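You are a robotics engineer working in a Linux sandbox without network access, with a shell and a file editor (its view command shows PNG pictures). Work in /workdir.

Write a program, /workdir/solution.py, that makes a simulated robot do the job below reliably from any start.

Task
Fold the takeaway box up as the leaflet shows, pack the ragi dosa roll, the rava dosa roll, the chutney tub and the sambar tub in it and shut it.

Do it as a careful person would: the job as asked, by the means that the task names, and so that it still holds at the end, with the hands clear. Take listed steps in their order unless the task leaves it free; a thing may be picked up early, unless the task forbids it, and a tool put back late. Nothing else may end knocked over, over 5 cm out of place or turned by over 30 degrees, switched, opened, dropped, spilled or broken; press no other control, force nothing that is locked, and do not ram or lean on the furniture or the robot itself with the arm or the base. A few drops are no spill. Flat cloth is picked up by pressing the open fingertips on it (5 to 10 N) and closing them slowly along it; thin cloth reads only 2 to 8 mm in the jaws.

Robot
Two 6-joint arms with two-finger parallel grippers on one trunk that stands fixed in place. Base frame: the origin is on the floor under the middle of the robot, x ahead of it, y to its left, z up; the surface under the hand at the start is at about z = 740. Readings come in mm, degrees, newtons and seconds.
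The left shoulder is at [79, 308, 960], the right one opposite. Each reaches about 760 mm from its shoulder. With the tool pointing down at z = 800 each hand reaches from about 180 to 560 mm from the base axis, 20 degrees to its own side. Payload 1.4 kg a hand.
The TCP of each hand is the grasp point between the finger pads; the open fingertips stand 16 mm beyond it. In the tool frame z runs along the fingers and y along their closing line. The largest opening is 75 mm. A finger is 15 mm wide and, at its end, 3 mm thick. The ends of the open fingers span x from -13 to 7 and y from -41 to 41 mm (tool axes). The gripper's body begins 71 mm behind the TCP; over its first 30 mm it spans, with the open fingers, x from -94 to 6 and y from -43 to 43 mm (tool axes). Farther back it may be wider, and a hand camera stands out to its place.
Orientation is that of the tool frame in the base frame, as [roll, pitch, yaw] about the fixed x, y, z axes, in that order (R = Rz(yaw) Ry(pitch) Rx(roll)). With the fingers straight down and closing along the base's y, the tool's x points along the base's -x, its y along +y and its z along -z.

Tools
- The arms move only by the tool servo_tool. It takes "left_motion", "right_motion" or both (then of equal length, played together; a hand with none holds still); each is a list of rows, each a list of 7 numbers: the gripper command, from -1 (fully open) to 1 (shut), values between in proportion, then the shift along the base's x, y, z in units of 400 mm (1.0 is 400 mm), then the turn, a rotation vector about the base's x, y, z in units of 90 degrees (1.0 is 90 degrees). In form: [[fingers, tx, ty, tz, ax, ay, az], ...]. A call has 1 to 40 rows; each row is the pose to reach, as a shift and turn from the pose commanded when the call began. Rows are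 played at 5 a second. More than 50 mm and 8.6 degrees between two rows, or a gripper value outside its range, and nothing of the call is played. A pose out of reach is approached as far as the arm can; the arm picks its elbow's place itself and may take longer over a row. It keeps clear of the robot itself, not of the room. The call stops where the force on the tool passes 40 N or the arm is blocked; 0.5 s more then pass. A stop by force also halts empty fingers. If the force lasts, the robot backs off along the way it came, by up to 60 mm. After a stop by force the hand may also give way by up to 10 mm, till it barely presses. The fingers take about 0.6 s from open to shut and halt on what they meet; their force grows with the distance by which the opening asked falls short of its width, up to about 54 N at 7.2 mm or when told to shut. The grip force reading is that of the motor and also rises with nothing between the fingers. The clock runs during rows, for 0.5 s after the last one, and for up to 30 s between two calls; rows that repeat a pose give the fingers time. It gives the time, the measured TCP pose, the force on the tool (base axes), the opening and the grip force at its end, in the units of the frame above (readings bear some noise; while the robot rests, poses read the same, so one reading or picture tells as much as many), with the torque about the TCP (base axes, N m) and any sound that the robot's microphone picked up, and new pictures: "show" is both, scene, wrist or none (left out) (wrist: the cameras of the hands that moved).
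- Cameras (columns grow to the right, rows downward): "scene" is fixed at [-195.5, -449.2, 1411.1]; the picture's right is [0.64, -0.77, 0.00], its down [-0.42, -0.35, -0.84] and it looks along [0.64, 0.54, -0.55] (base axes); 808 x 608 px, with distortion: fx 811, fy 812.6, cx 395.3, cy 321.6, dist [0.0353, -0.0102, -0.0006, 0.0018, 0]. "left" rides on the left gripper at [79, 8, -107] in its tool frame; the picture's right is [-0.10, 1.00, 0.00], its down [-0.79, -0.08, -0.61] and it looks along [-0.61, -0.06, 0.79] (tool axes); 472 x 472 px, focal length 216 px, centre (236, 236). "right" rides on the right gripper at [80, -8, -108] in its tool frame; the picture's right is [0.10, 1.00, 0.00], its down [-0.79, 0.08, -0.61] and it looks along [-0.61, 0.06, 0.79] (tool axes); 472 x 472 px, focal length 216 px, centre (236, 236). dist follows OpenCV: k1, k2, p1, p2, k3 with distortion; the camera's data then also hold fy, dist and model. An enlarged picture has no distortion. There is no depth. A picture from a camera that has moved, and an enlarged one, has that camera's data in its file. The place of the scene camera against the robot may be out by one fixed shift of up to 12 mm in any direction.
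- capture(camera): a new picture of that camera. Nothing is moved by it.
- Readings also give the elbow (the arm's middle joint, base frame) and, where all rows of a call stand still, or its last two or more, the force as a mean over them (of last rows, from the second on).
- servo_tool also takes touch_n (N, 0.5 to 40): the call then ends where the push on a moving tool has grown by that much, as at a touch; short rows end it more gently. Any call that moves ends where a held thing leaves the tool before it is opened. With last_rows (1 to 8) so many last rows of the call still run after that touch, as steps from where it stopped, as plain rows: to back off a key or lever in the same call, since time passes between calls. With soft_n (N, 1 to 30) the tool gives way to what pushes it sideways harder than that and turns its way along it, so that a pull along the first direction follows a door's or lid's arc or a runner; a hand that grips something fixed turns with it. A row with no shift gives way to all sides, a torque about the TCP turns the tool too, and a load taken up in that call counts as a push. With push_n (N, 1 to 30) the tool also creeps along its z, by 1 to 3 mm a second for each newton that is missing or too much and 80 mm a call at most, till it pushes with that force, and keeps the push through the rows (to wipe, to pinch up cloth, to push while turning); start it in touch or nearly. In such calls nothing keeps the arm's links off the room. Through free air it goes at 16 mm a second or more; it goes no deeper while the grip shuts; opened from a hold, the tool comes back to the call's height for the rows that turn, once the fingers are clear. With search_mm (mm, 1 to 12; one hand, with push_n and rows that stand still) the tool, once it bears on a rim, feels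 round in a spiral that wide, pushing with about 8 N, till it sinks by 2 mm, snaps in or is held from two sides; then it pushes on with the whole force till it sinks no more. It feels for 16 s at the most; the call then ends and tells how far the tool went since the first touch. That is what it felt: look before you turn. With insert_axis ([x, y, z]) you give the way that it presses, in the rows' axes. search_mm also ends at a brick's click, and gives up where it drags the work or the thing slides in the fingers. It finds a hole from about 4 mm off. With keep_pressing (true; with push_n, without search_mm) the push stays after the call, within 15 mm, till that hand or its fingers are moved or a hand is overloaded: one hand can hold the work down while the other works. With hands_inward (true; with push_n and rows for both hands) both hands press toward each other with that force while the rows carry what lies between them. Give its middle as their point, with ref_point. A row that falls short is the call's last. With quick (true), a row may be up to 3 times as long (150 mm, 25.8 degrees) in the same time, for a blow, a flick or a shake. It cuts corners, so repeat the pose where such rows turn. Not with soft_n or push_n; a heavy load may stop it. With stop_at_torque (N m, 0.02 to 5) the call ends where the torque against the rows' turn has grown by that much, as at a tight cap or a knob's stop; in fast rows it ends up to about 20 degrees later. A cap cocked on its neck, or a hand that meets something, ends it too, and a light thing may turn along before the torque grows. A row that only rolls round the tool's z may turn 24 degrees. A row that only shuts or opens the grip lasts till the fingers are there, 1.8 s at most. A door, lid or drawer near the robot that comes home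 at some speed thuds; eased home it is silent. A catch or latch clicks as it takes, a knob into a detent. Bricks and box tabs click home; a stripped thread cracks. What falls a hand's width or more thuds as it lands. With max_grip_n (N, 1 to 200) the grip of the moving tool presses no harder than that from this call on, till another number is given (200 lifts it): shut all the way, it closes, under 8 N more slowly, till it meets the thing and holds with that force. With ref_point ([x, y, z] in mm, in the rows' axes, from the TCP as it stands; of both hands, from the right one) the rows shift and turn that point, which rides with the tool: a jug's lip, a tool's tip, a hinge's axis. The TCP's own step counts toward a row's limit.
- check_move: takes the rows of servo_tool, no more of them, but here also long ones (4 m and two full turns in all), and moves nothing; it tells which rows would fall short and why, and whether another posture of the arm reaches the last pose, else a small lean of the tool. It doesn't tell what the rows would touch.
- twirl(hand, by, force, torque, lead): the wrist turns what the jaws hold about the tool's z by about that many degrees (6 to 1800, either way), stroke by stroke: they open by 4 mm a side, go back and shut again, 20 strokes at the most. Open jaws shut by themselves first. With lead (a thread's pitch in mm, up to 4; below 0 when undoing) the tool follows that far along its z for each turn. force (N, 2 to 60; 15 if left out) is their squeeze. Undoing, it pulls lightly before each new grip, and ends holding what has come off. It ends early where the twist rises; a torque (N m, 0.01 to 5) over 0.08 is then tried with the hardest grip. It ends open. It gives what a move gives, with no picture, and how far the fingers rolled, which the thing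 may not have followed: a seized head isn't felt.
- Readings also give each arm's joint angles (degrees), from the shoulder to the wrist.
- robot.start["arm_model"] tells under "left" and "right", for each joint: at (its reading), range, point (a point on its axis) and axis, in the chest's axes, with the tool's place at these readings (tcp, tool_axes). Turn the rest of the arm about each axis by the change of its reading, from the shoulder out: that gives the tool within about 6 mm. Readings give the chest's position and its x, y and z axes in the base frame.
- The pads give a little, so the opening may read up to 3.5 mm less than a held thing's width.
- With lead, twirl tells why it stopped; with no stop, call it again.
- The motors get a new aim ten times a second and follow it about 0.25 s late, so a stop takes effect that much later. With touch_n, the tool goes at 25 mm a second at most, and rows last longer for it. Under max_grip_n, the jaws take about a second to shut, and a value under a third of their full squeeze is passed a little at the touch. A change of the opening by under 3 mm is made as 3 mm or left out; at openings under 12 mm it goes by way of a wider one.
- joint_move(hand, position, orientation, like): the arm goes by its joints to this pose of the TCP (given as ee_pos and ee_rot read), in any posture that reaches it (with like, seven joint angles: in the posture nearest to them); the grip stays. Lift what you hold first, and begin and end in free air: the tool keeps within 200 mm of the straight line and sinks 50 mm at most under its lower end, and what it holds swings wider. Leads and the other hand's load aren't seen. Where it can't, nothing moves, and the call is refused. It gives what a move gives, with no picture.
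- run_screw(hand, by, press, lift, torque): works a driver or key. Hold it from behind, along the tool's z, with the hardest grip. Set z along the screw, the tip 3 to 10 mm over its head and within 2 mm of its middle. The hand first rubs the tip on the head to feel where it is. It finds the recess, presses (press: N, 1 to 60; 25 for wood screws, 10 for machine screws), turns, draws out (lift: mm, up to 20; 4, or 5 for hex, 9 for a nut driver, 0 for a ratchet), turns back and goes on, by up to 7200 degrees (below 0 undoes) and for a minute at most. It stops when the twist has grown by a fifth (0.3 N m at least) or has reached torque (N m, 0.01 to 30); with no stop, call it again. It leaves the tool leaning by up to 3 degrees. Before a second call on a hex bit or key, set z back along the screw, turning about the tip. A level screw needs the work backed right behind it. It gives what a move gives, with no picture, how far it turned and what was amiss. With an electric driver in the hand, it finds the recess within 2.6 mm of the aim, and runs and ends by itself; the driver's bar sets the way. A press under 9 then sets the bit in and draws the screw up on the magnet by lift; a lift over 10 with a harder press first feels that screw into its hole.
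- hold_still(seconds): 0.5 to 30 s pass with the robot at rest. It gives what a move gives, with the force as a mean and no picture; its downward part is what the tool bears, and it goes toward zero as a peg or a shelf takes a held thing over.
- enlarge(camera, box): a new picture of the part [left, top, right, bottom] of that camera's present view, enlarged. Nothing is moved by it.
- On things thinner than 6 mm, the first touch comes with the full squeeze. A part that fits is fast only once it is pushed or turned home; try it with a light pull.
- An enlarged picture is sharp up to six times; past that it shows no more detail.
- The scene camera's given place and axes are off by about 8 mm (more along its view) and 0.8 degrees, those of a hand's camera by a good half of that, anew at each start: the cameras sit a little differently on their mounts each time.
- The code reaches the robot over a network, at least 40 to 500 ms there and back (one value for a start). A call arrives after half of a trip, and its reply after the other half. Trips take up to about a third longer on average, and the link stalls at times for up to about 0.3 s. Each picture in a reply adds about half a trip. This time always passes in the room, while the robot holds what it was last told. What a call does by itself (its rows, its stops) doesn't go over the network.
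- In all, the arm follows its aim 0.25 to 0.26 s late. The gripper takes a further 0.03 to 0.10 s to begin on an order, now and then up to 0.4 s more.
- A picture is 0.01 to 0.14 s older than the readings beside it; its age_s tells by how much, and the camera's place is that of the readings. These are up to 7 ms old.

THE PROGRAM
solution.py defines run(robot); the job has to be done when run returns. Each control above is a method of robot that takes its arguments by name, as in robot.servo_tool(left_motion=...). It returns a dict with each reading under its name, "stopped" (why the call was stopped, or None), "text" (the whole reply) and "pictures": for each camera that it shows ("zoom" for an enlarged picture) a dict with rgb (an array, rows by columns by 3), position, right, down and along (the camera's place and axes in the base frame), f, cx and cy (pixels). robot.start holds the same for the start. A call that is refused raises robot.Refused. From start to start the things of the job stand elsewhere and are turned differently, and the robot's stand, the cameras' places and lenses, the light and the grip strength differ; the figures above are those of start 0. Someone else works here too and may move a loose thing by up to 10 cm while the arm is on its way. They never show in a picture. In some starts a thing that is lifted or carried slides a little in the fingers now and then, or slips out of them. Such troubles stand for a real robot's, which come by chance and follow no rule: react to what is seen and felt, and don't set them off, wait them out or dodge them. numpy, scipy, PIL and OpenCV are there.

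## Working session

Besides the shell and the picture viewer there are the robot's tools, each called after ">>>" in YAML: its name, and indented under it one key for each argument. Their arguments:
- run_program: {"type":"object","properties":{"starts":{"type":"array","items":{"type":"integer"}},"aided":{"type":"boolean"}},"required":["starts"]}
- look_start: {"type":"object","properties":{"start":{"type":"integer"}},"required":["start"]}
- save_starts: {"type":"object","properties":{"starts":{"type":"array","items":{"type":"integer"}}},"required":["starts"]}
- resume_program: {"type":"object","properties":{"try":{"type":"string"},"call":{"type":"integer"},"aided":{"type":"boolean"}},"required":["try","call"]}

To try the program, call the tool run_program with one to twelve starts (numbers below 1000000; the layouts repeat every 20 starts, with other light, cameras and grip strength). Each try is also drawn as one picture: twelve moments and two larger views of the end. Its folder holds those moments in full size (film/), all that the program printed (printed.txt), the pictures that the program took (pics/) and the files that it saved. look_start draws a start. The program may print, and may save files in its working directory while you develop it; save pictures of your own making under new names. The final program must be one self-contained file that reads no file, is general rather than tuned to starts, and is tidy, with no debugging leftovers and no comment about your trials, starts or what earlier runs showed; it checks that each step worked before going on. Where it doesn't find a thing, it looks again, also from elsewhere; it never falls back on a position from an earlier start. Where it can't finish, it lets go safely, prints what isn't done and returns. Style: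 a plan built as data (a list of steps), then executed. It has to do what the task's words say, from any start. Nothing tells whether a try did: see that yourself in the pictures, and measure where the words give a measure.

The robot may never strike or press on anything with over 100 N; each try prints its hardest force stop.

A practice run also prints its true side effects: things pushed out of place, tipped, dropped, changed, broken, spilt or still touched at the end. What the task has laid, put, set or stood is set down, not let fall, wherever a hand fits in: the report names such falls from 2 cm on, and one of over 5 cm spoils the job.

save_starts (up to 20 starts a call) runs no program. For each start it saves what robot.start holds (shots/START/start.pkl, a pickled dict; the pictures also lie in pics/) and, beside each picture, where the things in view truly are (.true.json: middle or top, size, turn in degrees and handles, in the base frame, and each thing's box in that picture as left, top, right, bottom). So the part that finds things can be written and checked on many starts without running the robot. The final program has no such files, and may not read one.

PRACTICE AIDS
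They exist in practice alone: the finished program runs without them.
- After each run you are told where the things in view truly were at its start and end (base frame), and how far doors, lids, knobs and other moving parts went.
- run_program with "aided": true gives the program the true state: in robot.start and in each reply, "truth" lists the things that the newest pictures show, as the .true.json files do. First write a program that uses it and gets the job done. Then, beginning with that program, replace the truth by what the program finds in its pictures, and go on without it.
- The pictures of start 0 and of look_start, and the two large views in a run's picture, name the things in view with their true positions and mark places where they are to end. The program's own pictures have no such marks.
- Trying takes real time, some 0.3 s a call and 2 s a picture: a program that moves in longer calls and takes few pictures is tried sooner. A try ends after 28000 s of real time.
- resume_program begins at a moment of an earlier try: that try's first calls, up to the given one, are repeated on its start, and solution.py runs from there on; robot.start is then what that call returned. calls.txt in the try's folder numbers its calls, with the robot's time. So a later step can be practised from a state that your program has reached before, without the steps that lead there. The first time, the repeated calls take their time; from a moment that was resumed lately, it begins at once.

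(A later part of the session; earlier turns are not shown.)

```bash
cd /workdir; cmp solution.py final_v1.py && echo same
ls runs/110_start216/pics | sed 's/\..*//' | uniq | tail -70 | tr '\n' ' '; echo; ls runs/110_start219/pics | sed 's/\..*//' | uniq | tail -110 | tr '\n' ' '; ls runs/110_start216/film runs/110_start219/film; cat tmp/sh.py
```

```text
same
032_right 035_right 039_right 045_left 098_left 102_right 106_left 116_right 122_left 173_left 177_right 181_right 186_left 201_left 205_right 208_left 214_right 227_left 231_right 234_left 239_right 253_left 256_right 260_left 268_right 274_left 288_left 291_right 295_left 303_left 308_right 323_left 326_right 329_left 334_right 347_left 351_right 354_left 357_right 361_left 364_right 368_left 376_left 378_left 394_right 404_right 455_left 458_right 461_left 494_left 497_right 500_left 533_left 536_right 540_left 573_left 576_right 579_left 582_right 585_left 593_left 626_left 629_right 633_left 636_right 639_left 672_left 675_right 678_left 681_right 
271_left 274_right 278_right 286_right 292_left 340_left 344_right 347_right 352_left 366_left 370_right 373_right 378_left 391_left 394_right 397_right 403_left 417_left 420_right 423_left 428_right 442_left 445_right 449_right 457_left 462_right 475_left 478_right 481_left 486_right 499_left 502_right 505_left 522_right 531_right 581_left 585_right 588_left 621_left 624_right 627_left 636_right 647_left 650_right 653_left 656_right 659_right 664_left 677_left 680_right 683_left 686_right 690_right 698_left 703_right 715_left 719_right 722_left 727_right 739_left 742_right 745_right 747_right 754_right 761_left 764_right 767_right 769_right 776_right 783_left 787_right 790_left 792_left 798_left 805_left 808_right 811_left 813_left 819_left 827_left 830_right 833_left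 841_right 844_left 846_left 860_left 863_right 867_left 870_right 884_left 887_right 891_right 894_right 897_left 900_right 903_right 906_right 910_left 913_right 916_right 919_left 922_right 925_right 928_right 932_left 935_right 938_right 941_left 944_right 947_right runs/110_start216/film:
00_0s.png
01_40s.png
02_90s.png
03_128s.png
04_183s.png
05_256s.png
06_402s.png
07_557s.png
08_715s.png
09_836s.png
10_1030s.png
11_1177s.png

runs/110_start219/film:
00_0s.png
01_52s.png
02_101s.png
03_161s.png
04_255s.png
05_393s.png
06_603s.png
07_754s.png
08_931s.png
09_1162s.png
10_1439s.png
11_1794s.png
"""load the shots of a run: views(run, a, b)"""
import sys,pickle,os,time
os.chdir('/workdir')
src=open('/workdir/solution.py').read(); G={}; exec(src,G); globals().update({k:v for k,v in G.items() if not k.startswith('__')})
def load(run):
    import glob
    f=glob.glob(f'runs/{run}*/shots.pkl' if '_' not in run else f'runs/{run}/shots.pkl')[0]; S=pickle.load(open(f,'rb'))
    files=sorted(glob.glob(f[:-9]+'pics/*_left.png')+glob.glob(f[:-9]+'pics/*_right.png'),key=lambda p:int(os.path.basename(p).split('_')[0]))[-len(S):]
    class Lazy(dict):
        def __missing__(d,k): return cv2.imread(d['file'])[...,::-1]
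    for s,p in zip(S,files):
        if 'rgb' not in s['args'][0]: s['args']=(Lazy(s['args'][0],file=p),*s['args'][1:])
    return S
def view(S,s):
    last=next(x for x in S if x['lens'] and len(x['lens'])==2 and x['n']>=s['n']) if any(x['lens'] and x['n']>=s['n'] for x in S) else S[-1]
    z=s['zeros'] if np.any(s['zeros']['left']) else next(x for x in S if np.any(x['zeros']['left']))['zeros']
    for h in HANDS: ZEROS[h][:]=z[h]
    return View(*s['args'],*last['lens'][s['args'][1]])
def views(S,a,b):
    return [view(S,s) for s in S if a<=s['n']<=b]
def draw(s,v,box=None,scale=1.5):
    im=np.ascontiguousarray(s['args'][0]['rgb'][...,::-1]); im=cv2.resize(im,None,fx=scale,fy=scale)
    if box is not None:
        _,_,px,_,ol=v.edges(*box.frames())
        for p,o in zip(px,ol): cv2.circle(im,(p*scale).astype(int).tolist(),1,(0,255,0) if o else (255,128,0),-1)
    cv2.putText(im,str(s['n'])+s['args'][1][0],(4,16),0,0.55,(255,255,255),2)
    return im
def sheet(ims,cols,name='tmp/m.png'):
    while len(ims)%cols: ims.append(ims[0]*0)
    cv2.imwrite(name,np.vstack([np.hstack(ims[i:i+cols]) for i in range(0,len(ims),cols)]))
def tbox(s):
    k=s['known']; b=k['takeaway box']
    return Box(*b['centre'][:2],b['yaw'],740,{n:k[n]['now'] for n in NAMES if n in k and 'now' in k[n]})
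if __name__=='__main__':
    S=load(sys.argv[1]); a,b=int(sys.argv[2]),int(sys.argv[3]); ims=[]
    sel=[s for s in S if a<=s['n']<=b]
    for i,s in enumerate(sel):
        v=view(S,s); fit=next((x['fit'] for x in S if x['n']>=s['n'] and 'fit' in x),None)
        box=fit and Box(*fit[0],740,fit[1])
        if box: refine(box,[v],(5,4,3),{},drift=0.1)
        ims.append(draw(s,v,box,float(sys.argv[4]) if len(sys.argv)>4 else 1))
    sheet(ims,min(len(ims),4 if len(ims)>4 else 2 if len(ims)==4 else 3))
```

View /workdir/runs/110_start216/film.png

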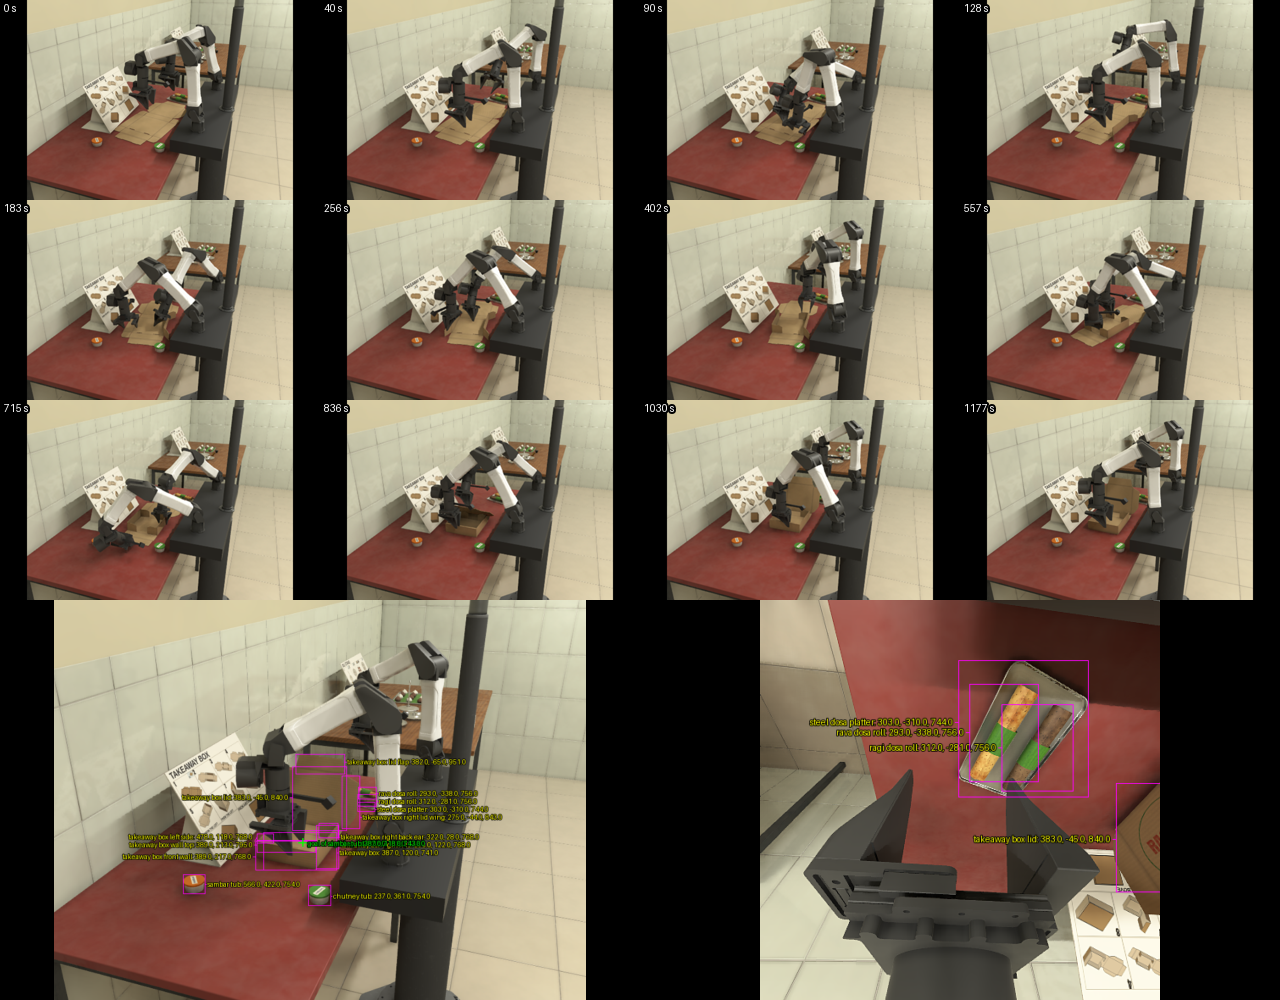

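View /workdir/runs/110_start219/film.png

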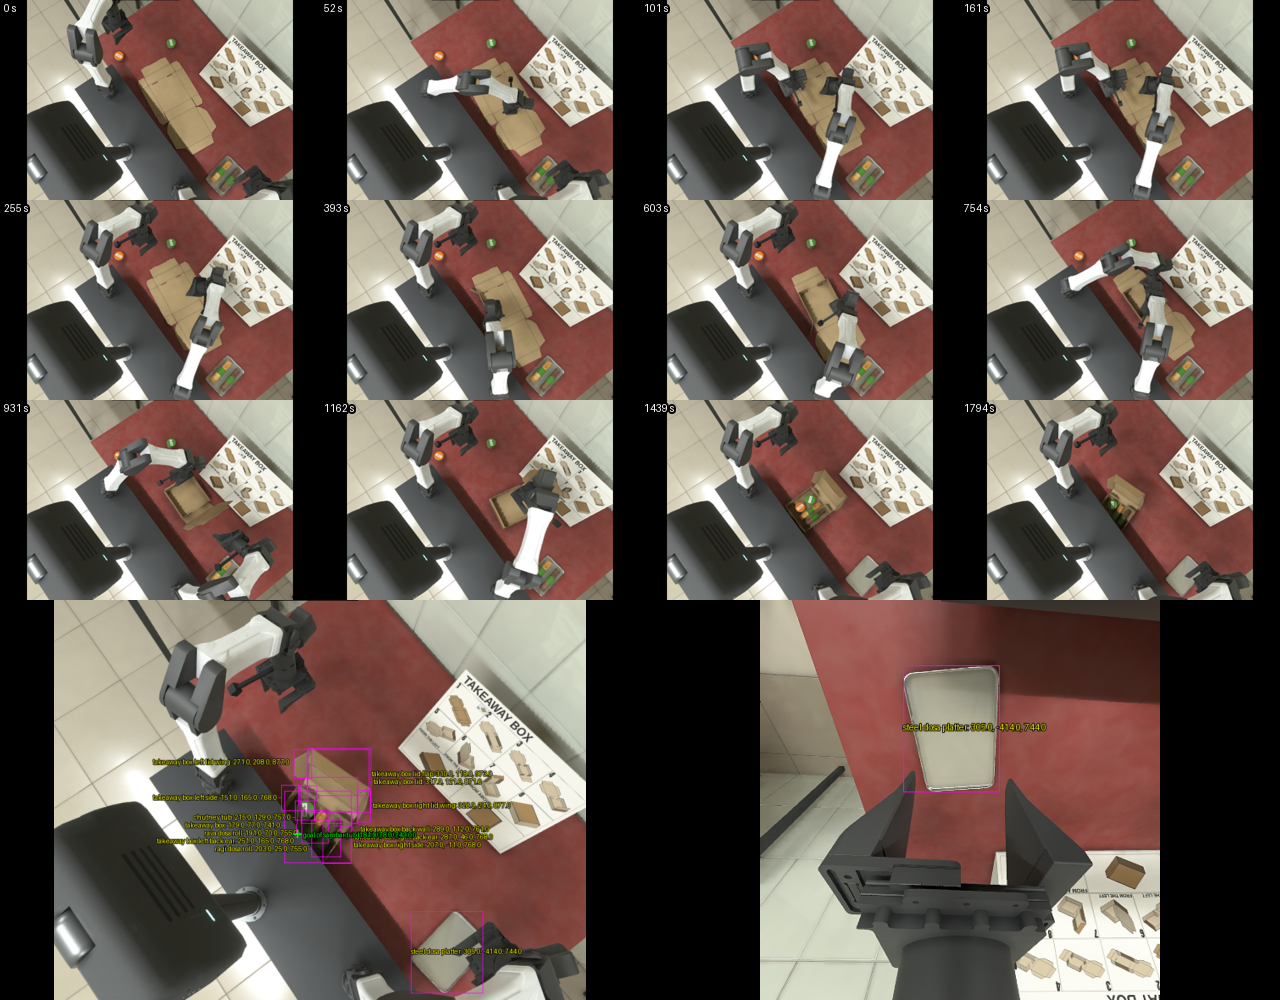

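```bash
cd /workdir; ls; wc -l s/*.py; cat runs/110_start216/printed.txt; echo ----; cat runs/110_start219/printed.txt
```

```text
__pycache__
exp.py
final_v1.py
log.pkl
mk.sh
old
ops.py
pics
runs
s
s_bak1
s_bak10
s_bak11
s_bak12
s_bak13
s_bak2
s_bak3
s_bak4
s_bak5
s_bak6
s_bak7
s_bak8
s_bak9
shots
solution.py
src
start0
tmp
   192 s/a_kin.py
   103 s/b_box.py
   154 s/c_arms.py
   410 s/d_eyes.py
   426 s/e_cell.py
   851 s/f_ops.py
   126 s/g_plan.py
    82 s/z_dev.py
  2344 total
Stopped, as it did not come out as it should. Not done: raise the back wall and the lid; fold the lid's wings; fold the lid's flap; pack the ragi dosa roll; pack the rava dosa roll; pack the chutney tub; pack the sambar tub; lower the lid, wings inside; shut the lid, flap inside
----
right side: stopped in row 3 (right hand): the force on the tool passed its limit at 40 N (the readings are from after the stop); the commanded pose is now the measured one
right side: the finger slipped off the wall's edge
right side: stopped in row 2 (right hand): the force on the tool passed its limit at 40 N (the readings are from after the stop); the commanded pose is now the measured one
left lid wing: the left hand fell short
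left lid wing: the left hand fell short
lid: there is no place for the box where the hands can do this
lid: there is no place for the box where the hands can do this
lid: there is no place for the box where the hands can do this
lid: there is no place for the box where the hands can do this
lid: there is no place for the box where the hands can do this
Stopped, as it did not come out as it should. Not done: lower the lid, wings inside; shut the lid, flap inside
```

```bash
cd /workdir; cat s/f_ops.py
```

```text
# ----------------------------------------------------------- moving the box

def glide(box, goal, lags=(1, 1, 1)):
    """Poses (x, y, yaw) from where the box stands to a goal; what has a greater lag changes later on the way."""
    change = np.array([*(goal[:2] - box.origin[:2]), wrap(goal[2] - box.yaw)])
    count = int(max(norm(change[:2]) / 18, abs(change[2]) / 5) * max(lags) ** 0.5) + 2
    return box.place + np.linspace(0, 1, count)[:, None] ** lags * change


def way_round(cell, box, goal, least, straight):
    """The lags of a glide that leaves the box so much room, or None."""
    for lags in [(1, 1, 1)] + [(4, 1, 4), (1, 1, 4), (4, 1, 1), (4, 4, 1), (1, 4, 1), (1, 4, 4)] * (not straight):
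        if cell.free(box, glide(box, goal, lags)).min() >= least:
            return lags
    return None


class Carry:
    """Slide the box over the table by one of its standing walls."""

    def __init__(self, cell, box, goal, lags):
        self.cell, self.goal, self.lags = cell, goal, lags
        walls = [(f"{side} side", v) for side in SIDES.values() for v in (0, -35, 35) if box.angles[f"{side} side"] > 65]
        if box.angles["inner wall"] > 80:
            walls += [("front wall", u) for u in (0, -35, 35)]
        motion = [box.change_to(box.moved(*pose))[::-1] for pose in glide(box, goal, lags)]
        self.grip = WallGrip(cell, box, HANDS, walls, motion)
        self.margin = self.grip.margin

    def run(self):
        cell, grip = self.cell, self.grip
        grip.take()
        changes = [cell.box.change_to(cell.box.moved(*pose)) for pose in glide(cell.box, self.goal, self.lags)]
        cell.arms.go(grip.hand, *((spin @ grip.tip + shift + UP, spin @ grip.R) for shift, spin in changes), rest=1)
        cell.box = cell.box.moved(*self.goal)
        grip.let_go()


class Drag:
    """Slide the flat blank over the table under the fingertips; it cannot be turned this way."""
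    WEIGHT = 12.0

    def __init__(self, cell, box, goal):
        self.cell, self.goal, self.shift = cell, goal, np.array([*(goal[:2] - box.origin[:2]), 0])
        self.tip = box.at(0, 60, CARD)
        R, lean = fan((0, 15, 28))
        options = []
        for hand in HANDS:
            margin = np.minimum.reduce([body(hand, self.tip + offset + UP * z, R, 0)[1]
                                        for offset in (0, self.shift) for z in (-10, 90)])
            score = np.minimum(margin, 40) - 0.5 * lean
            options.append((score.max(), margin[np.argmax(score)], hand, R[np.argmax(score)]))
        _, self.margin, self.hand, self.R = max(options, key=lambda option: option[0])

    def run(self):
        cell, arms, hand = self.cell, self.cell.arms, self.hand
        cell.travel(hand, self.tip + UP * 90, self.R, 0)
        cell.confirm(hand)
        arms.go(hand, (self.tip + UP * 8,), step=20)
        arms.go(hand, pushing(hand, self.tip - UP * 2, self.R, -5 * UP), step=5, rest=1)
        start = arms.pose(hand)[0]
        force = self.WEIGHT * (0.45 * unit(self.shift) - UP)
        shares = np.linspace(0, 1, int(norm(self.shift) / 14) + 2)
        arms.go(hand, pushing(hand, start, self.R, -self.WEIGHT * UP),
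                *(pushing(hand, start + self.shift * k, self.R, force) for k in shares), step=15, rest=1)
        end = arms.pose(hand)[0]
        cell.box = cell.box.moved(*(cell.box.origin + end - start)[:2], cell.box.yaw)
        arms.go(hand, (end, self.R), (end + UP * 10,), (end + UP * 90,), step=16)


def arrange(cell, plan, wanted):
    """Plan a piece of work, after bringing the box as near to a wanted (x, y, yaw) as suits it."""
    for attempt in range(4):
        box, poses, cost = cell.box, cell.box.place[None], [0]
        flat = max(box.angles["left side"], box.angles["right side"]) < 65
        least = min(15, cell.free(box, poses)[0] - 2)
        if wanted is not None:
            x, y, yaw = (wanted[0], -wanted[1], 180 - wanted[2]) if cell.mirrored else wanted
            yaws = [box.yaw] if flat else yaw + np.arange(-50, 51, 10)
            others = np.array(list(itertools.product(x + np.arange(-80, 121, 20), y + np.arange(-240, 241, 20), yaws)))
            poses = np.vstack([poses, others[cell.free(box, others) > max(least, 8)]])
            cost = np.hypot(norm((poses[:, :2] - [x, y]) * [1.5, 1]), 3 * wrap(poses[:, 2] - yaw))
            cost[0] -= 60 + 100 * attempt
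        best = (0, None, None, None)
        for rank, index in enumerate(np.argsort(cost)[:500]):
            if rank > 160 and best[0] > 5:
                break
            work, part = plan(box.moved(*poses[index]))
            margin, shift = work.margin + (4 if index == 0 else 0), None
            if index and margin > best[0]:
                lags = way_round(cell, box, poses[index], min(least, 6), flat)
                if lags is None:
                    continue
                shift = Drag(cell, box, poses[index]) if flat else Carry(cell, box, poses[index], lags)
                margin = min(margin, shift.margin + 6)
            if margin > best[0]:
                best = (margin, work, part, shift)
            if margin >= GOOD:
                break
        margin, work, part, shift = best
        note("arrange", part, box.place, float(margin), shift and shift.goal, quiet=True)
        if work is None and any(BARRED.values()):
            BARRED.update({hand: [] for hand in HANDS})
            continue
        if work is None:
            break
        if shift:
            shift.run()
            cell.park()
        if not (shift and flat):
            return work, part
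        cell.survey()
    raise Trouble("there is no place for the box where the hands can do this")


# ----------------------------------------------------------------- folding

class SideFold:
    """Pry a side wall off the table by its edge and press it right over, so that it springs back upright."""
    KEY_ROWS = [(-62, 90, 8, OPEN, 0, 0), (-62, 0, 8, OPEN, 0, 0), (-52, 0, 8, OPEN, 13, 0), (-30, 35, 8, OPEN, 9, 0),
                (0, 45, 8, 40, 6, 0), (46, 15, 8, 25, 4, -20)]

    def __init__(self, cell, box, name):
        self.cell, self.name, self.margin = cell, name, -100.0
        s = self.s = signs(name)[0]
        self.ears = [f"{SIDES[s]} {end} ear" for end in ENDS.values()]
        self.loose = [{name: range(0, 111, 4)}] + [{ear: range(-80, 31, 5)} for ear in self.ears]
        tree, options = cell.tree(), []
        for hand, v, camera in itertools.product(HANDS, (0, -25, 25, -50, 50), (1, -1)):
            lane = Lane(cell, hand, box.at(s * SIDE_U, v), -s * box.U, camera)
            work, margin = lane.judge(self.KEY_ROWS, tree)
            on_table = lane.point(-75, 0)[0] - cell.table_edge
            options.append((min(margin, on_table + 10), v, lane, work))
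        for margin, v, lane, work in sorted(options, key=lambda option: -min(option[0], 40))[:6]:
            if margin <= max(self.margin, 0):
                continue
            holder = OTHER[lane.hand]
            toward = np.sign((SHOULDER[holder] - box.origin) @ box.V)
            spots = [(s * u, v + toward * dv) for u, dv in ((0, 30), (0, 42), (-12, 42), (0, 54)) if abs(v + toward * dv) < 85]
            hold = Hold(cell, box, holder, spots, work, 20, push=lane.inward * 8)
            if min(margin, hold.margin) > self.margin:
                self.margin, self.lane, self.hold, self.v = min(margin, hold.margin), lane, hold, v
            if self.margin > 28:
                break

    def press_edge(self, angle, push):
        """Bring the pad against the wall's edge; tells where that edge is."""
        lane = self.lane
        height, down = max(WALL * sin(angle) - 9, 0), -3 * (angle < 10)
        lane.stroke([(-WALL * cos(angle) - 12, height + z, 8, OPEN, 0, down) for z in (3, 0)], step=14, rest=1)
        lane.put(-WALL * cos(angle), height, 8, OPEN, (3, down))
        for share in (0.55, 1):
            x = lane.where()[0]
            deeper = 1.2 * (angle < 10 and x > -WALL - 7)  # the pad is to bite at the very bottom of the edge
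            lane.put(x, height - deeper, 8, OPEN, (push * share, down), step=14)
            if lane.where()[0] > 16 - WALL * cos(angle):
                self.back_off()
                raise Trouble("the finger rode over the wall's edge")
        return lane.where()[0]

    def back_off(self):
        x, z = self.lane.where()
        self.lane.stroke([(x, z + 3, 8, OPEN, 0, 0), (-67, max(z + 3, 20), 8, OPEN, 0, 0)], step=20)

    def pry(self):
        """A brisk lift by friction, after which the edge stays clear of the table."""
        push = (13, 16, 11)[self.cell.retries % 3]
        x = self.press_edge(0, push)
        rows = [(x + WALL * (1 - cos(a)), WALL * sin(a), 8, OPEN, push, lift) for a, lift in ((5, 3), (13, 3), (22, 2), (30, 1))]
        self.lane.stroke(rows + rows[-1:] + [(x, 27, 8, OPEN, 0, 0), (-66, 22, 8, OPEN, 0, 0)], step=22)

    def lift(self, start):
        """Carry the edge up by friction till the wall is steep enough to be pushed."""
        lane = self.lane
        x = self.press_edge(start, 12)
        for before, angle in itertools.pairwise([start] + [a for a in (25, 42) if a > start]):
            lane.put(lane.where()[0] + WALL * (cos(before) - cos(angle)), WALL * sin(angle) - 8, 8, OPEN, (12, 0))
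            if lane.where()[0] > x + WALL * (cos(start) - cos(angle)) + 28:
                self.back_off()
                raise Trouble("the finger slipped off the wall's edge")

    def run(self):
        cell, lane = self.cell, self.lane
        self.hold.down()
        cell.travel(lane.hand, *lane.pose(-62, 90, 8, OPEN), OPEN)
        cell.confirm(lane.hand)
        lane.crease, lane.inward, lane.hold = cell.box.at(self.s * SIDE_U, self.v), -self.s * cell.box.U, self.hold
        lane.feel_table(-64, 8, OPEN)
        angle = cell.box.angles[self.name]
        if angle < 7:
            self.pry()
            angle = 9
        if angle < 42:
            self.lift(angle)
        for a in (55, 75, 95, 112, 126):
            lane.track(-44 * cos(a) - 1.5, 44 * sin(a), 8, OPEN if a < 80 else 40, (0, -4), (9, 2))
        for x, z in ((36, 33), (43, 26), (46, 19), (46, 14), (46, 14)):
            lane.track(x, z, 8, 25, (2, -20), (4, 0))
        for a in (150, 125, 105, 88):
            lane.put(-45 * cos(a) - 3, 45 * sin(a) + 2, 8, 25)
        lane.put(-12, 46, 8, 45)
        lane.put(-12, 90, 8, 45, step=25)
        cell.box = cell.box.folded({self.name: 90, **dict.fromkeys(self.ears, -40)})
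        self.hold.off()


class GripFold:
    """Grip a panel, turn it far over its crease, bring it back to square and let go."""

    def __init__(self, cell, box, name, goal, grips, schedules, spots, weight):
        """grips: (point, tool axes) on the flat panel; schedules: first and last angles of the other creases."""
        self.cell, self.name, self.margin = cell, name, -100.0
        self.loose = [{other: box.angles[other] + np.arange(-24, 25, 4) for other in schedules[0]}]
        start, clutter, options = box.angles[name], cell.tree(), []
        for schedule, ahead in itertools.product(schedules, (0, 14)):
            angles = np.r_[np.arange(start + ahead, goal - 4, 8), goal]
            states = [{other: first + (last - first) * k for other, (first, last) in schedule.items()} | {name: angle}
                      for angle, k in zip(angles, np.linspace(0, 1, len(angles)))]
            frames = self.frames(box, states)
            for hand, grip in itertools.product(HANDS, grips):
                tips, R = self.poses(frames, grip)
                balls, margin = body(hand, tips, R, CARD)
                before, ready = body(hand, tips[0] - np.outer((0, 50), R[0, :, 2]), R[[0, 0]], 48)
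                margin = np.minimum.accumulate(np.minimum(margin + 8, 2 * clearance(balls, clutter)))
                count = np.sum(margin > GOOD) - 1
                if ready.min() > 4 and count > 2 and angles[count - 1] > min(start + 60, goal - 13):
                    least = min(margin[count], ready.min() + 10)
                    score = angles[count - 1] + min(least, 30) - 0.3 * ahead
                    options.append((score, least, hand, grip, states[:count], np.concatenate([balls[:count + 1:2], before])))
        for _, margin, hand, grip, states, work in sorted(options, key=lambda option: -option[0])[:5]:
            hold = Hold(cell, box, OTHER[hand], spots, work, weight, [box.folded(states[1]), box.folded(states[-1])])
            if min(margin, hold.margin) > self.margin:
                self.margin, self.hand, self.grip, self.states, self.hold = min(margin, hold.margin), hand, grip, states, hold
            if self.margin >= GOOD:
                break

    def frames(self, box, states):
        """The panel as it stands now, turned as in the first state; then the panel in each state."""
        frames = [box.folded(state).frame(self.name) for state in states]
        return [(*box.frame(self.name), frames[0][1])] + [(shift, axes, axes) for shift, axes in frames]

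    @staticmethod
    def poses(frames, grip):
        shifts, axes, facing = map(np.array, zip(*frames))
        return shifts + axes[..., :2] @ grip[0], facing @ grip[1]

    def way(self, states):
        return list(zip(*self.poses(self.frames(self.cell.box, states), self.grip)))

    def run(self):
        cell, arms, hand, name = self.cell, self.cell.arms, self.hand, self.name
        settled = max(0.62 * (self.states[-1][name] - 12), self.states[0][name])
        self.loose.append({name: np.arange(-60 if name.endswith("ear") else -24, min(settled + 23, 121), 4)})
        self.hold.down()
        tip, R = self.way(self.states)[0]
        cell.travel(hand, tip - 50 * R[:, 2], R, 48)
        cell.confirm(hand, *self.states[0])
        over, first, *way = self.way(self.states)
        arms.go(hand, over, (None, None, 16), first, step=18, rest=1)
        arms.go(hand, (None, None, 0), rest=3)
        if not 0.8 < arms.width(hand) < 7:
            raise Trouble(f"the {name} is not in the jaws")
        note(name, hand, self.states[0], self.states[-1], self.margin, true_angles(), quiet=True)
        arms.go(hand, *way, step=15, rest=8)
        note("  top", arms.width(hand), true_angles(), quiet=True)
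        back = [state for state in self.states[::-1] if state[name] > settled + 3]
        back.append({**(back or self.states)[-1], name: settled})
        way = self.way(back)[1:]
        arms.go(hand, *way, step=15)
        arms.go(hand, (None, None, 30), rest=3)
        tip, R = way[-1]
        arms.go(hand, (tip - 55 * R[:, 2],), step=20)
        cell.box = cell.box.folded({name: settled})
        self.hold.off()


def ear_fold(cell, box, name):
    s, t = signs(name)
    down = np.array([-s, 0.0, 0])
    grips = [(np.array([s * (SIDE_U + 32), t * (EAR_V + 40 + 4 * camera)]), aim(down, np.array([0, t * camera, 0.0])))
             for camera in (1, -1)]
    spots = [(s * u, t * v) for u, v in ((0, -20), (-25, -20), (0, -50), (-30, -50), (-40, 30))]
    return GripFold(cell, box, name, 163, grips, [{f"{SIDES[s]} side": (90, 90)}], spots, 12)
< truncated lines 285-611 >
... with contextlib.suppress(Trouble):
            arms.go(hand, (tip + UP * 12, R), step=15, carrying=True)
            arms.go(hand, (tip,), step=5, rest=1, carrying=True)
        note("  at %.1f %.1f" % (arms.width(hand), arms.grip(hand)), arms.force(hand, tip), quiet=True)
        arms.go(hand, (None, None, max(arms.width(hand), self.thing.size[0] - 5) + 9), rest=4, max_grip_n=200)
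        arms.go(hand, (tip + UP * 70,), step=15)

    def carry(self, tip, R):
        cell = self.cell
        cell.arms.travel(self.hand, tip + UP * 70, R, self.closed, cell.tree(cell.box), cell.level, self.load)
        if not self.holding():
            raise Trouble(f"the {self.name} slipped out of the jaws")

    def run(self):
        cell, arms, hand, box, R = self.cell, self.cell.arms, self.hand, self.cell.box, self.put_axes
        note("pack", self.name, hand, self.margin, self.pick[1][:, 2], self.pick[0] - self.thing.foot, quiet=True)
        self.take()
        tip = self.goal(box) + R @ self.pick[1].T @ (self.pick[0] - self.thing.foot)
        try:
            arms.go(hand, (self.pick[0] + UP * 40,), step=12, carrying=True)
            self.carry(tip, R)
            if self.stop is None:
                cell.confirm(hand, held=tip + UP * 70 + self.load @ R.T)
        except Trouble:
            if self.holding():
                cell.unfit.append((hand, inverse(hand, tip + UP * 70, R)[0]))
                self.carry(*self.pick)
                self.set_down(*self.pick)
            else:
                cell.forget(self.name, arms.pose(hand)[0])
            raise
        cell.forget(self.name, box.origin if self.stop is None else self.stop)
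        shift, spin = box.change_to(cell.box)
        self.set_down(spin @ tip + shift, spin @ R)


# ---------------------------------------------------------------- shutting

def lid_turn(box):
    return box.angles["back wall"] + box.angles["lid"]


class Clamp:
    """An open hand astride an edge of the lid: one finger on the lid, the other's pad against what hangs from it."""
    AXES = fan((20, 30, 40, 50, 60, 70), range(0, 360, 15), range(0, 360, 10))[0] * [[1], [-1], [-1]]

    def __init__(self, hand, point, away, way, depths, shares):
        """way: (box, tree, gap, above) all along the work; shares: how much the hand may turn along with the lid."""
        self.hand, self.point, self.away = hand, np.array([*point, 0.0]), np.array([*away, 0.0])
        bearing = [state for state, _, gap, _ in way if gap < 0]
        self.middle, self.margin, best = (lid_turn(bearing[0]) + lid_turn(bearing[-1])) / 2, -100.0, (-1e9, None)
        for self.width, self.share in itertools.product((52, 63, 74), shares):
            self.R = self.AXES
            for state in bearing[0], bearing[-1]:
                R, span = self.axes(state)
                depth = (span + self.pad_end(R, -self.away) - self.pad_end(R, UP))[:, 2] - CARD / 2
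                self.R = self.R[(depths[0] < depth) & (span[:, 2] < depths[1]) & (span @ self.away > 0.7 * self.width)
                                & (R[..., 2] @ self.away < -0.25) & (R[:, 2, 2] > 0.25)]
            margin, swept = np.full(len(self.R), 40.0), []
            for state, tree, gap, above in way if len(self.R) else ():
                balls, room = body(hand, *self.pose(state, gap, above), self.width)
                margin = np.minimum.reduce([margin, room + 4, 3 * clearance(balls, tree, True) + 18])
                swept.append(balls)
            aside = swept and swept[-2][:, -10:-3, 1].mean(axis=1) * np.sign(SHOULDER[hand][1])
            for i in np.argsort(-np.minimum(margin, 24) - 0.03 * np.array(aside))[:1]:
                score = min(margin[i], 24) + 0.03 * aside[i]
                if score > best[0]:
                    best = score, (self.R[i], self.width, self.share, margin[i], np.array(swept)[:, i])
        if best[1]:
            self.R, self.width, self.share, self.margin, self.balls = best[1]

    @staticmethod
    def pad_end(R, way):
        """From the middle of a pad's edge to the end of it that lies foremost in a direction."""
        return times(10 * np.tanh(8 * R[..., 0] @ way) - 3, R[..., 0])

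    def axes(self, state):
        """The tool's axes, and the line from the finger on the lid to the other, in the lid's frame."""
        R = turn([1, 0, 0], (self.share - 1) * (lid_turn(state) - self.middle)) @ self.R
        return R, times(self.width * np.sign(R[..., 1] @ self.away), R[..., 1])

    def pose(self, state, gap, above=0):
        """The pose with one finger so high over the lid and the other so far outside the crease."""
        (R, span), (shift, axes) = self.axes(state), state.frame("lid")
        tip = self.point + gap * self.away - self.pad_end(R, -self.away) - span / 2
        tip[..., 2] = span[..., 2] / 2 - self.pad_end(R, UP)[..., 2] - CARD / 2 - above
        return shift + tip @ axes.T, axes @ R

    def row(self, state, gap, above=0, push=0):
        return (*pushing(self.hand, *self.pose(state, gap, above), state.frame("lid")[1] @ self.away * -push), self.width)

    def swung(self, swing, state, gap, above=0):
        """A row turned by a rotation vector about the finger on the lid."""
        (tip, R), axes = self.pose(state, gap, above), state.frame("lid")[1]
        spin, half = Rotation.from_rotvec(swing, degrees=True).as_matrix(), axes @ self.axes(state)[1] / 2
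        return tip - half + spin @ half + self.pad_end(R, axes[:, 2]) - self.pad_end(spin @ R, axes[:, 2]), spin @ R, self.width

    def short(self, arms, state, gap):
        """How far the hand stays outside a pose, and how far back along its fingers."""
        tip, R = self.pose(state, gap)
        miss = arms.pose(self.hand)[0] - tip
        return miss @ state.frame("lid")[1] @ self.away, -miss @ R[:, 2]


class Lower:
    """Lower the lid with both hands holding the wings in, till the wings are between the sides."""
    SINKING = [(76, 43), (83, 46), (88, 51), (90, 58), (90, 66)]
    UPRIGHT = 102.0  # the lid's turn at which the wings are still clear of the sides
    SLIDE = 14.0  # how far the lid draws the box along
    SWINGS = np.array(list(itertools.product(range(-40, 41, 10), repeat=3)))
    loose = LID_CREASES

    def __init__(self, cell, box, name):
        self.cell, self.clamps = cell, []
        rising, sinking = self.states(box)
        way = [(rising[-1], 34, 24), (rising[-1], 24, 0), (sinking[0], -7, 0), (sinking[2], -7, 0), (sinking[-1], -7, 0),
               (sinking[-1], 30, 30)]
        way = [(state, cell.tree(state), gap, above) for state, gap, above in way]
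        for hand in HANDS:
            side = int(np.sign(box.U[1] * SHOULDER[hand][1])) or 1
            self.clamps.append(Clamp(hand, (side * WING_U, LID_V + 124), (side, 0), way, (23, 40), (0, 0.35)))
            self.margin = min(clamp.margin for clamp in self.clamps)
            if self.margin <= 0:
                return
        _, margin, self.swing, self.first = max((self.lifting(clamp, rising) for clamp in self.clamps), key=lambda way: way[0])
        self.margin = min(self.margin, margin, max(Shut(cell, sinking[-1], name).margin, 0) + 6,
                          *(arm_gap(self.clamps[0].balls[i], self.clamps[1].balls[i]) + 14 for i in (-4, -3, -2)))

    def lifting(self, clamp, rising):
        """How a hand had best be turned at first to reach behind the lid, which leans away: score, margin, turn, clamp."""
        margin = np.full(len(self.SWINGS), 40.0)
        for share, state, gap, above in [(1, rising[0], 34, 24), *zip((1, 0.75, 0.5), rising, [24] * 3, [8] * 3)]:
            balls, room = body(clamp.hand, *clamp.swung(share * self.SWINGS, state, gap, above))
            margin = np.minimum.reduce([margin, room + 4, 3 * clearance(balls, self.cell.tree(state)) + 18])
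        score = np.minimum(margin, 20) - 0.15 * norm(self.SWINGS)
        return score.max(), margin[np.argmax(score)], self.SWINGS[np.argmax(score)], clamp

    def states(self, box):
        """The box on the lid's way up to where the wings are squeezed in, and on its way down from there."""
        first = np.array([box.angles["back wall"], box.angles["lid"]])
        last = first + max(self.UPRIGHT - lid_turn(box), 0) * np.array([0.72, 0.28])
        rising = [box.folded({"back wall": a, "lid": b}) for a, b in np.linspace(first, last, 5)]
        inside = rising[-1].folded({f"{side} lid wing": 100 for side in SIDES.values()})
        places = box.at(0, np.linspace(0, -self.SLIDE, len(self.SINKING)))
        return rising, [inside] + [inside.moved(x, y, box.yaw).folded({"back wall": a, "lid": b})
                                   for (x, y, _), (a, b) in zip(places, self.SINKING)]

    def run(self):
        cell, arms, first = self.cell, self.cell.arms, self.first
        second = next(clamp for clamp in self.clamps if clamp is not first)
        note("lower", self.margin, first.hand, self.swing, *[(c.hand, c.width, c.share, c.R.round(2).T.tolist()) for c in self.clamps], quiet=True)
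        cell.travel(first.hand, *first.swung(self.swing, cell.box, 34, 24))
        cell.confirm(first.hand, "back wall", "lid")
        rising = self.states(cell.box)[0]
        arms.go(first.hand, first.swung(self.swing, cell.box, 34, 20), first.swung(self.swing, cell.box, 24, 10),
                *(first.swung(self.swing * (1 - i / 4), state, 24) for i, state in enumerate(rising)), step=15)
        cell.box = rising[-1]
        cell.travel(second.hand, *second.row(cell.box, 34, 24))
        cell.confirm(second.hand, "back wall", "lid")
        sinking = self.states(cell.box)[1]
        arms.go(second.hand, second.row(cell.box, 24, 8), step=15)
        arms.move({c.hand: [c.row(sinking[0], 20)] for c in self.clamps}, step=7)
        arms.move({c.hand: [c.row(sinking[0], -7, 0, 7)] for c in self.clamps}, rest=1)  # briskly, or the pads creep off
        for state in sinking:
            arms.move({c.hand: [c.row(state, -7, 0, 7)] for c in self.clamps}, step=10, rest=1)
            note("down", true_angles(), TRUTH.get("takeaway box", {}).get("centre"), state.place, *[np.array(c.short(arms, state, -7)) for c in self.clamps], quiet=True)
            if sum(c.short(arms, state, -7)[1] for c in self.clamps) > 11.5:
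                break
        arms.move({c.hand: [c.row(state, 8), c.row(state, 22, 12), c.row(state, 30, 30)] for c in self.clamps}, step=10)
        cell.box = state.folded({"back wall": 87, "lid": 60, "left lid wing": 89, "right lid wing": 89})


class Shut:
    """One hand stands behind the box while the other tucks the flap in and presses the lid home."""
    loose = LID_CREASES

    def __init__(self, cell, box, name):
        self.cell, self.margin = cell, -100.0
        way = [(self.sprung(box), 30, 30), (self.state(box, 69, box.angles["lid flap"]), 28, 0), (self.state(box, 69), -12, 0),
               (self.state(box, 81), -12, 0), (self.state(box, 81), 5, 70)]
        way = [(state, cell.tree(state), gap, above) for state, gap, above in way]
        for u, hand in itertools.product((0, -30, 30), HANDS):
            clamp = Clamp(hand, (u, FLAP_V), (0, 1), way, (20, 28), (1,))
            if clamp.margin > max(self.margin, 0):
                hold = Hold(cell, box, OTHER[hand], [(u, END_V + CARD)], clamp.balls, 12, facing=-box.V)
                if min(clamp.margin, hold.margin) > self.margin:
                    self.margin, self.clamp, self.hold = min(clamp.margin, hold.margin), clamp, hold
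            if self.margin >= GOOD:
                break

    @staticmethod
    def state(box, lid, flap=110):
        return box.folded({"back wall": 90, "lid": lid, "lid flap": flap})

    @staticmethod
    def sprung(box):
        """The lid is held down by friction alone, and may spring up this far at a touch."""
        return box.folded({"lid": min(box.angles["lid"], 44)})

    def tuck(self):
        """Bend the flap in and lower it behind the front wall; where it lands on the wall, bend it farther."""
        arms, clamp, box = self.cell.arms, self.clamp, self.cell.box
        start, high = self.state(box, max(lid_turn(box) - 89, 69)), self.state(box, 69)
        arms.go(clamp.hand, clamp.row(box, 28, 12), clamp.row(start, 28), step=10, rest=1)
        for gap, push in ((-11, 7), (-15, 10), (-19, 13)):
            arms.go(clamp.hand, clamp.row(start, gap / 2, 0, push / 2), clamp.row(high, gap, 0, push), step=6, rest=2)
            for start in [self.state(box, lid) for lid in (73, 77, 79, 81)]:
                note("in", true_angles(), TRUTH.get("takeaway box", {}).get("centre"), np.array(clamp.short(arms, start, gap)), quiet=True)
                arms.go(clamp.hand, clamp.row(start, gap, 0, push), step=6, rest=1)
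                if clamp.short(arms, start, gap)[1] > 5:
                    break
            else:
                note("in", true_angles(), TRUTH.get("takeaway box", {}).get("centre"), np.array(clamp.short(arms, start, gap)), quiet=True)
                return arms.go(clamp.hand, clamp.row(start, 0), clamp.row(start, 10, 6), clamp.row(start, 12, 30),
                               clamp.row(high, 22, 36), step=8)
        raise Trouble("the flap does not go in")

    def run(self):
        cell, arms, clamp, hand = self.cell, self.cell.arms, self.clamp, self.clamp.hand
        note("shut", self.margin, hand, clamp.point, clamp.width, clamp.R.round(2).T.tolist(), self.hold.R[:, 2].round(2).tolist(), quiet=True)
        self.hold.down()
        sprung = self.sprung(cell.box)
        arms.travel(hand, *clamp.row(sprung, 30, 30), cKDTree(np.vstack([cell.tree(cell.box).data, sprung.points()])), cell.level)
        cell.confirm(hand, "lid", "back wall", "lid flap")
        if lid_turn(cell.box) < 126:
            raise Trouble("the lid has sprung open")
        arms.go(hand, *(clamp.row(cell.box.folded({"lid": lid}), 30, 30)
                        for lid in np.linspace(sprung.angles["lid"], cell.box.angles["lid"], 4)), step=15)
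        cell.confirm(hand, "lid", "back wall", "lid flap", sure=0)
        if lid_turn(cell.box) < 171 or cell.box.angles["lid flap"] < 67:
            self.tuck()
        R = clamp.pose(self.state(cell.box, 81), 0)[1]
        cell.box = self.state(cell.box, 90, 90)
        spot = cell.box.on("lid", (clamp.point[0], FLAP_V - 35)) + UP * (CARD / 2 + overhang(R))
        arms.go(hand, (spot + UP * 80, R), (None, None, 0), rest=3)  # the jaws shut well clear of the lid's edge
        note("off", true_angles(), TRUTH.get("takeaway box", {}).get("centre"), quiet=True)
        arms.go(hand, (spot + UP * 8,), pushing(hand, spot, R, -5 * UP), step=7, rest=2)
        note("home", true_angles(), TRUTH.get("takeaway box", {}).get("centre"), arms.pose(hand)[0] - spot, quiet=True)
        arms.go(hand, (spot + UP * 5, R), (spot + UP * 60,), step=12)
        self.hold.off()
        note("free", true_angles(), TRUTH.get("takeaway box", {}).get("centre"), quiet=True)
```

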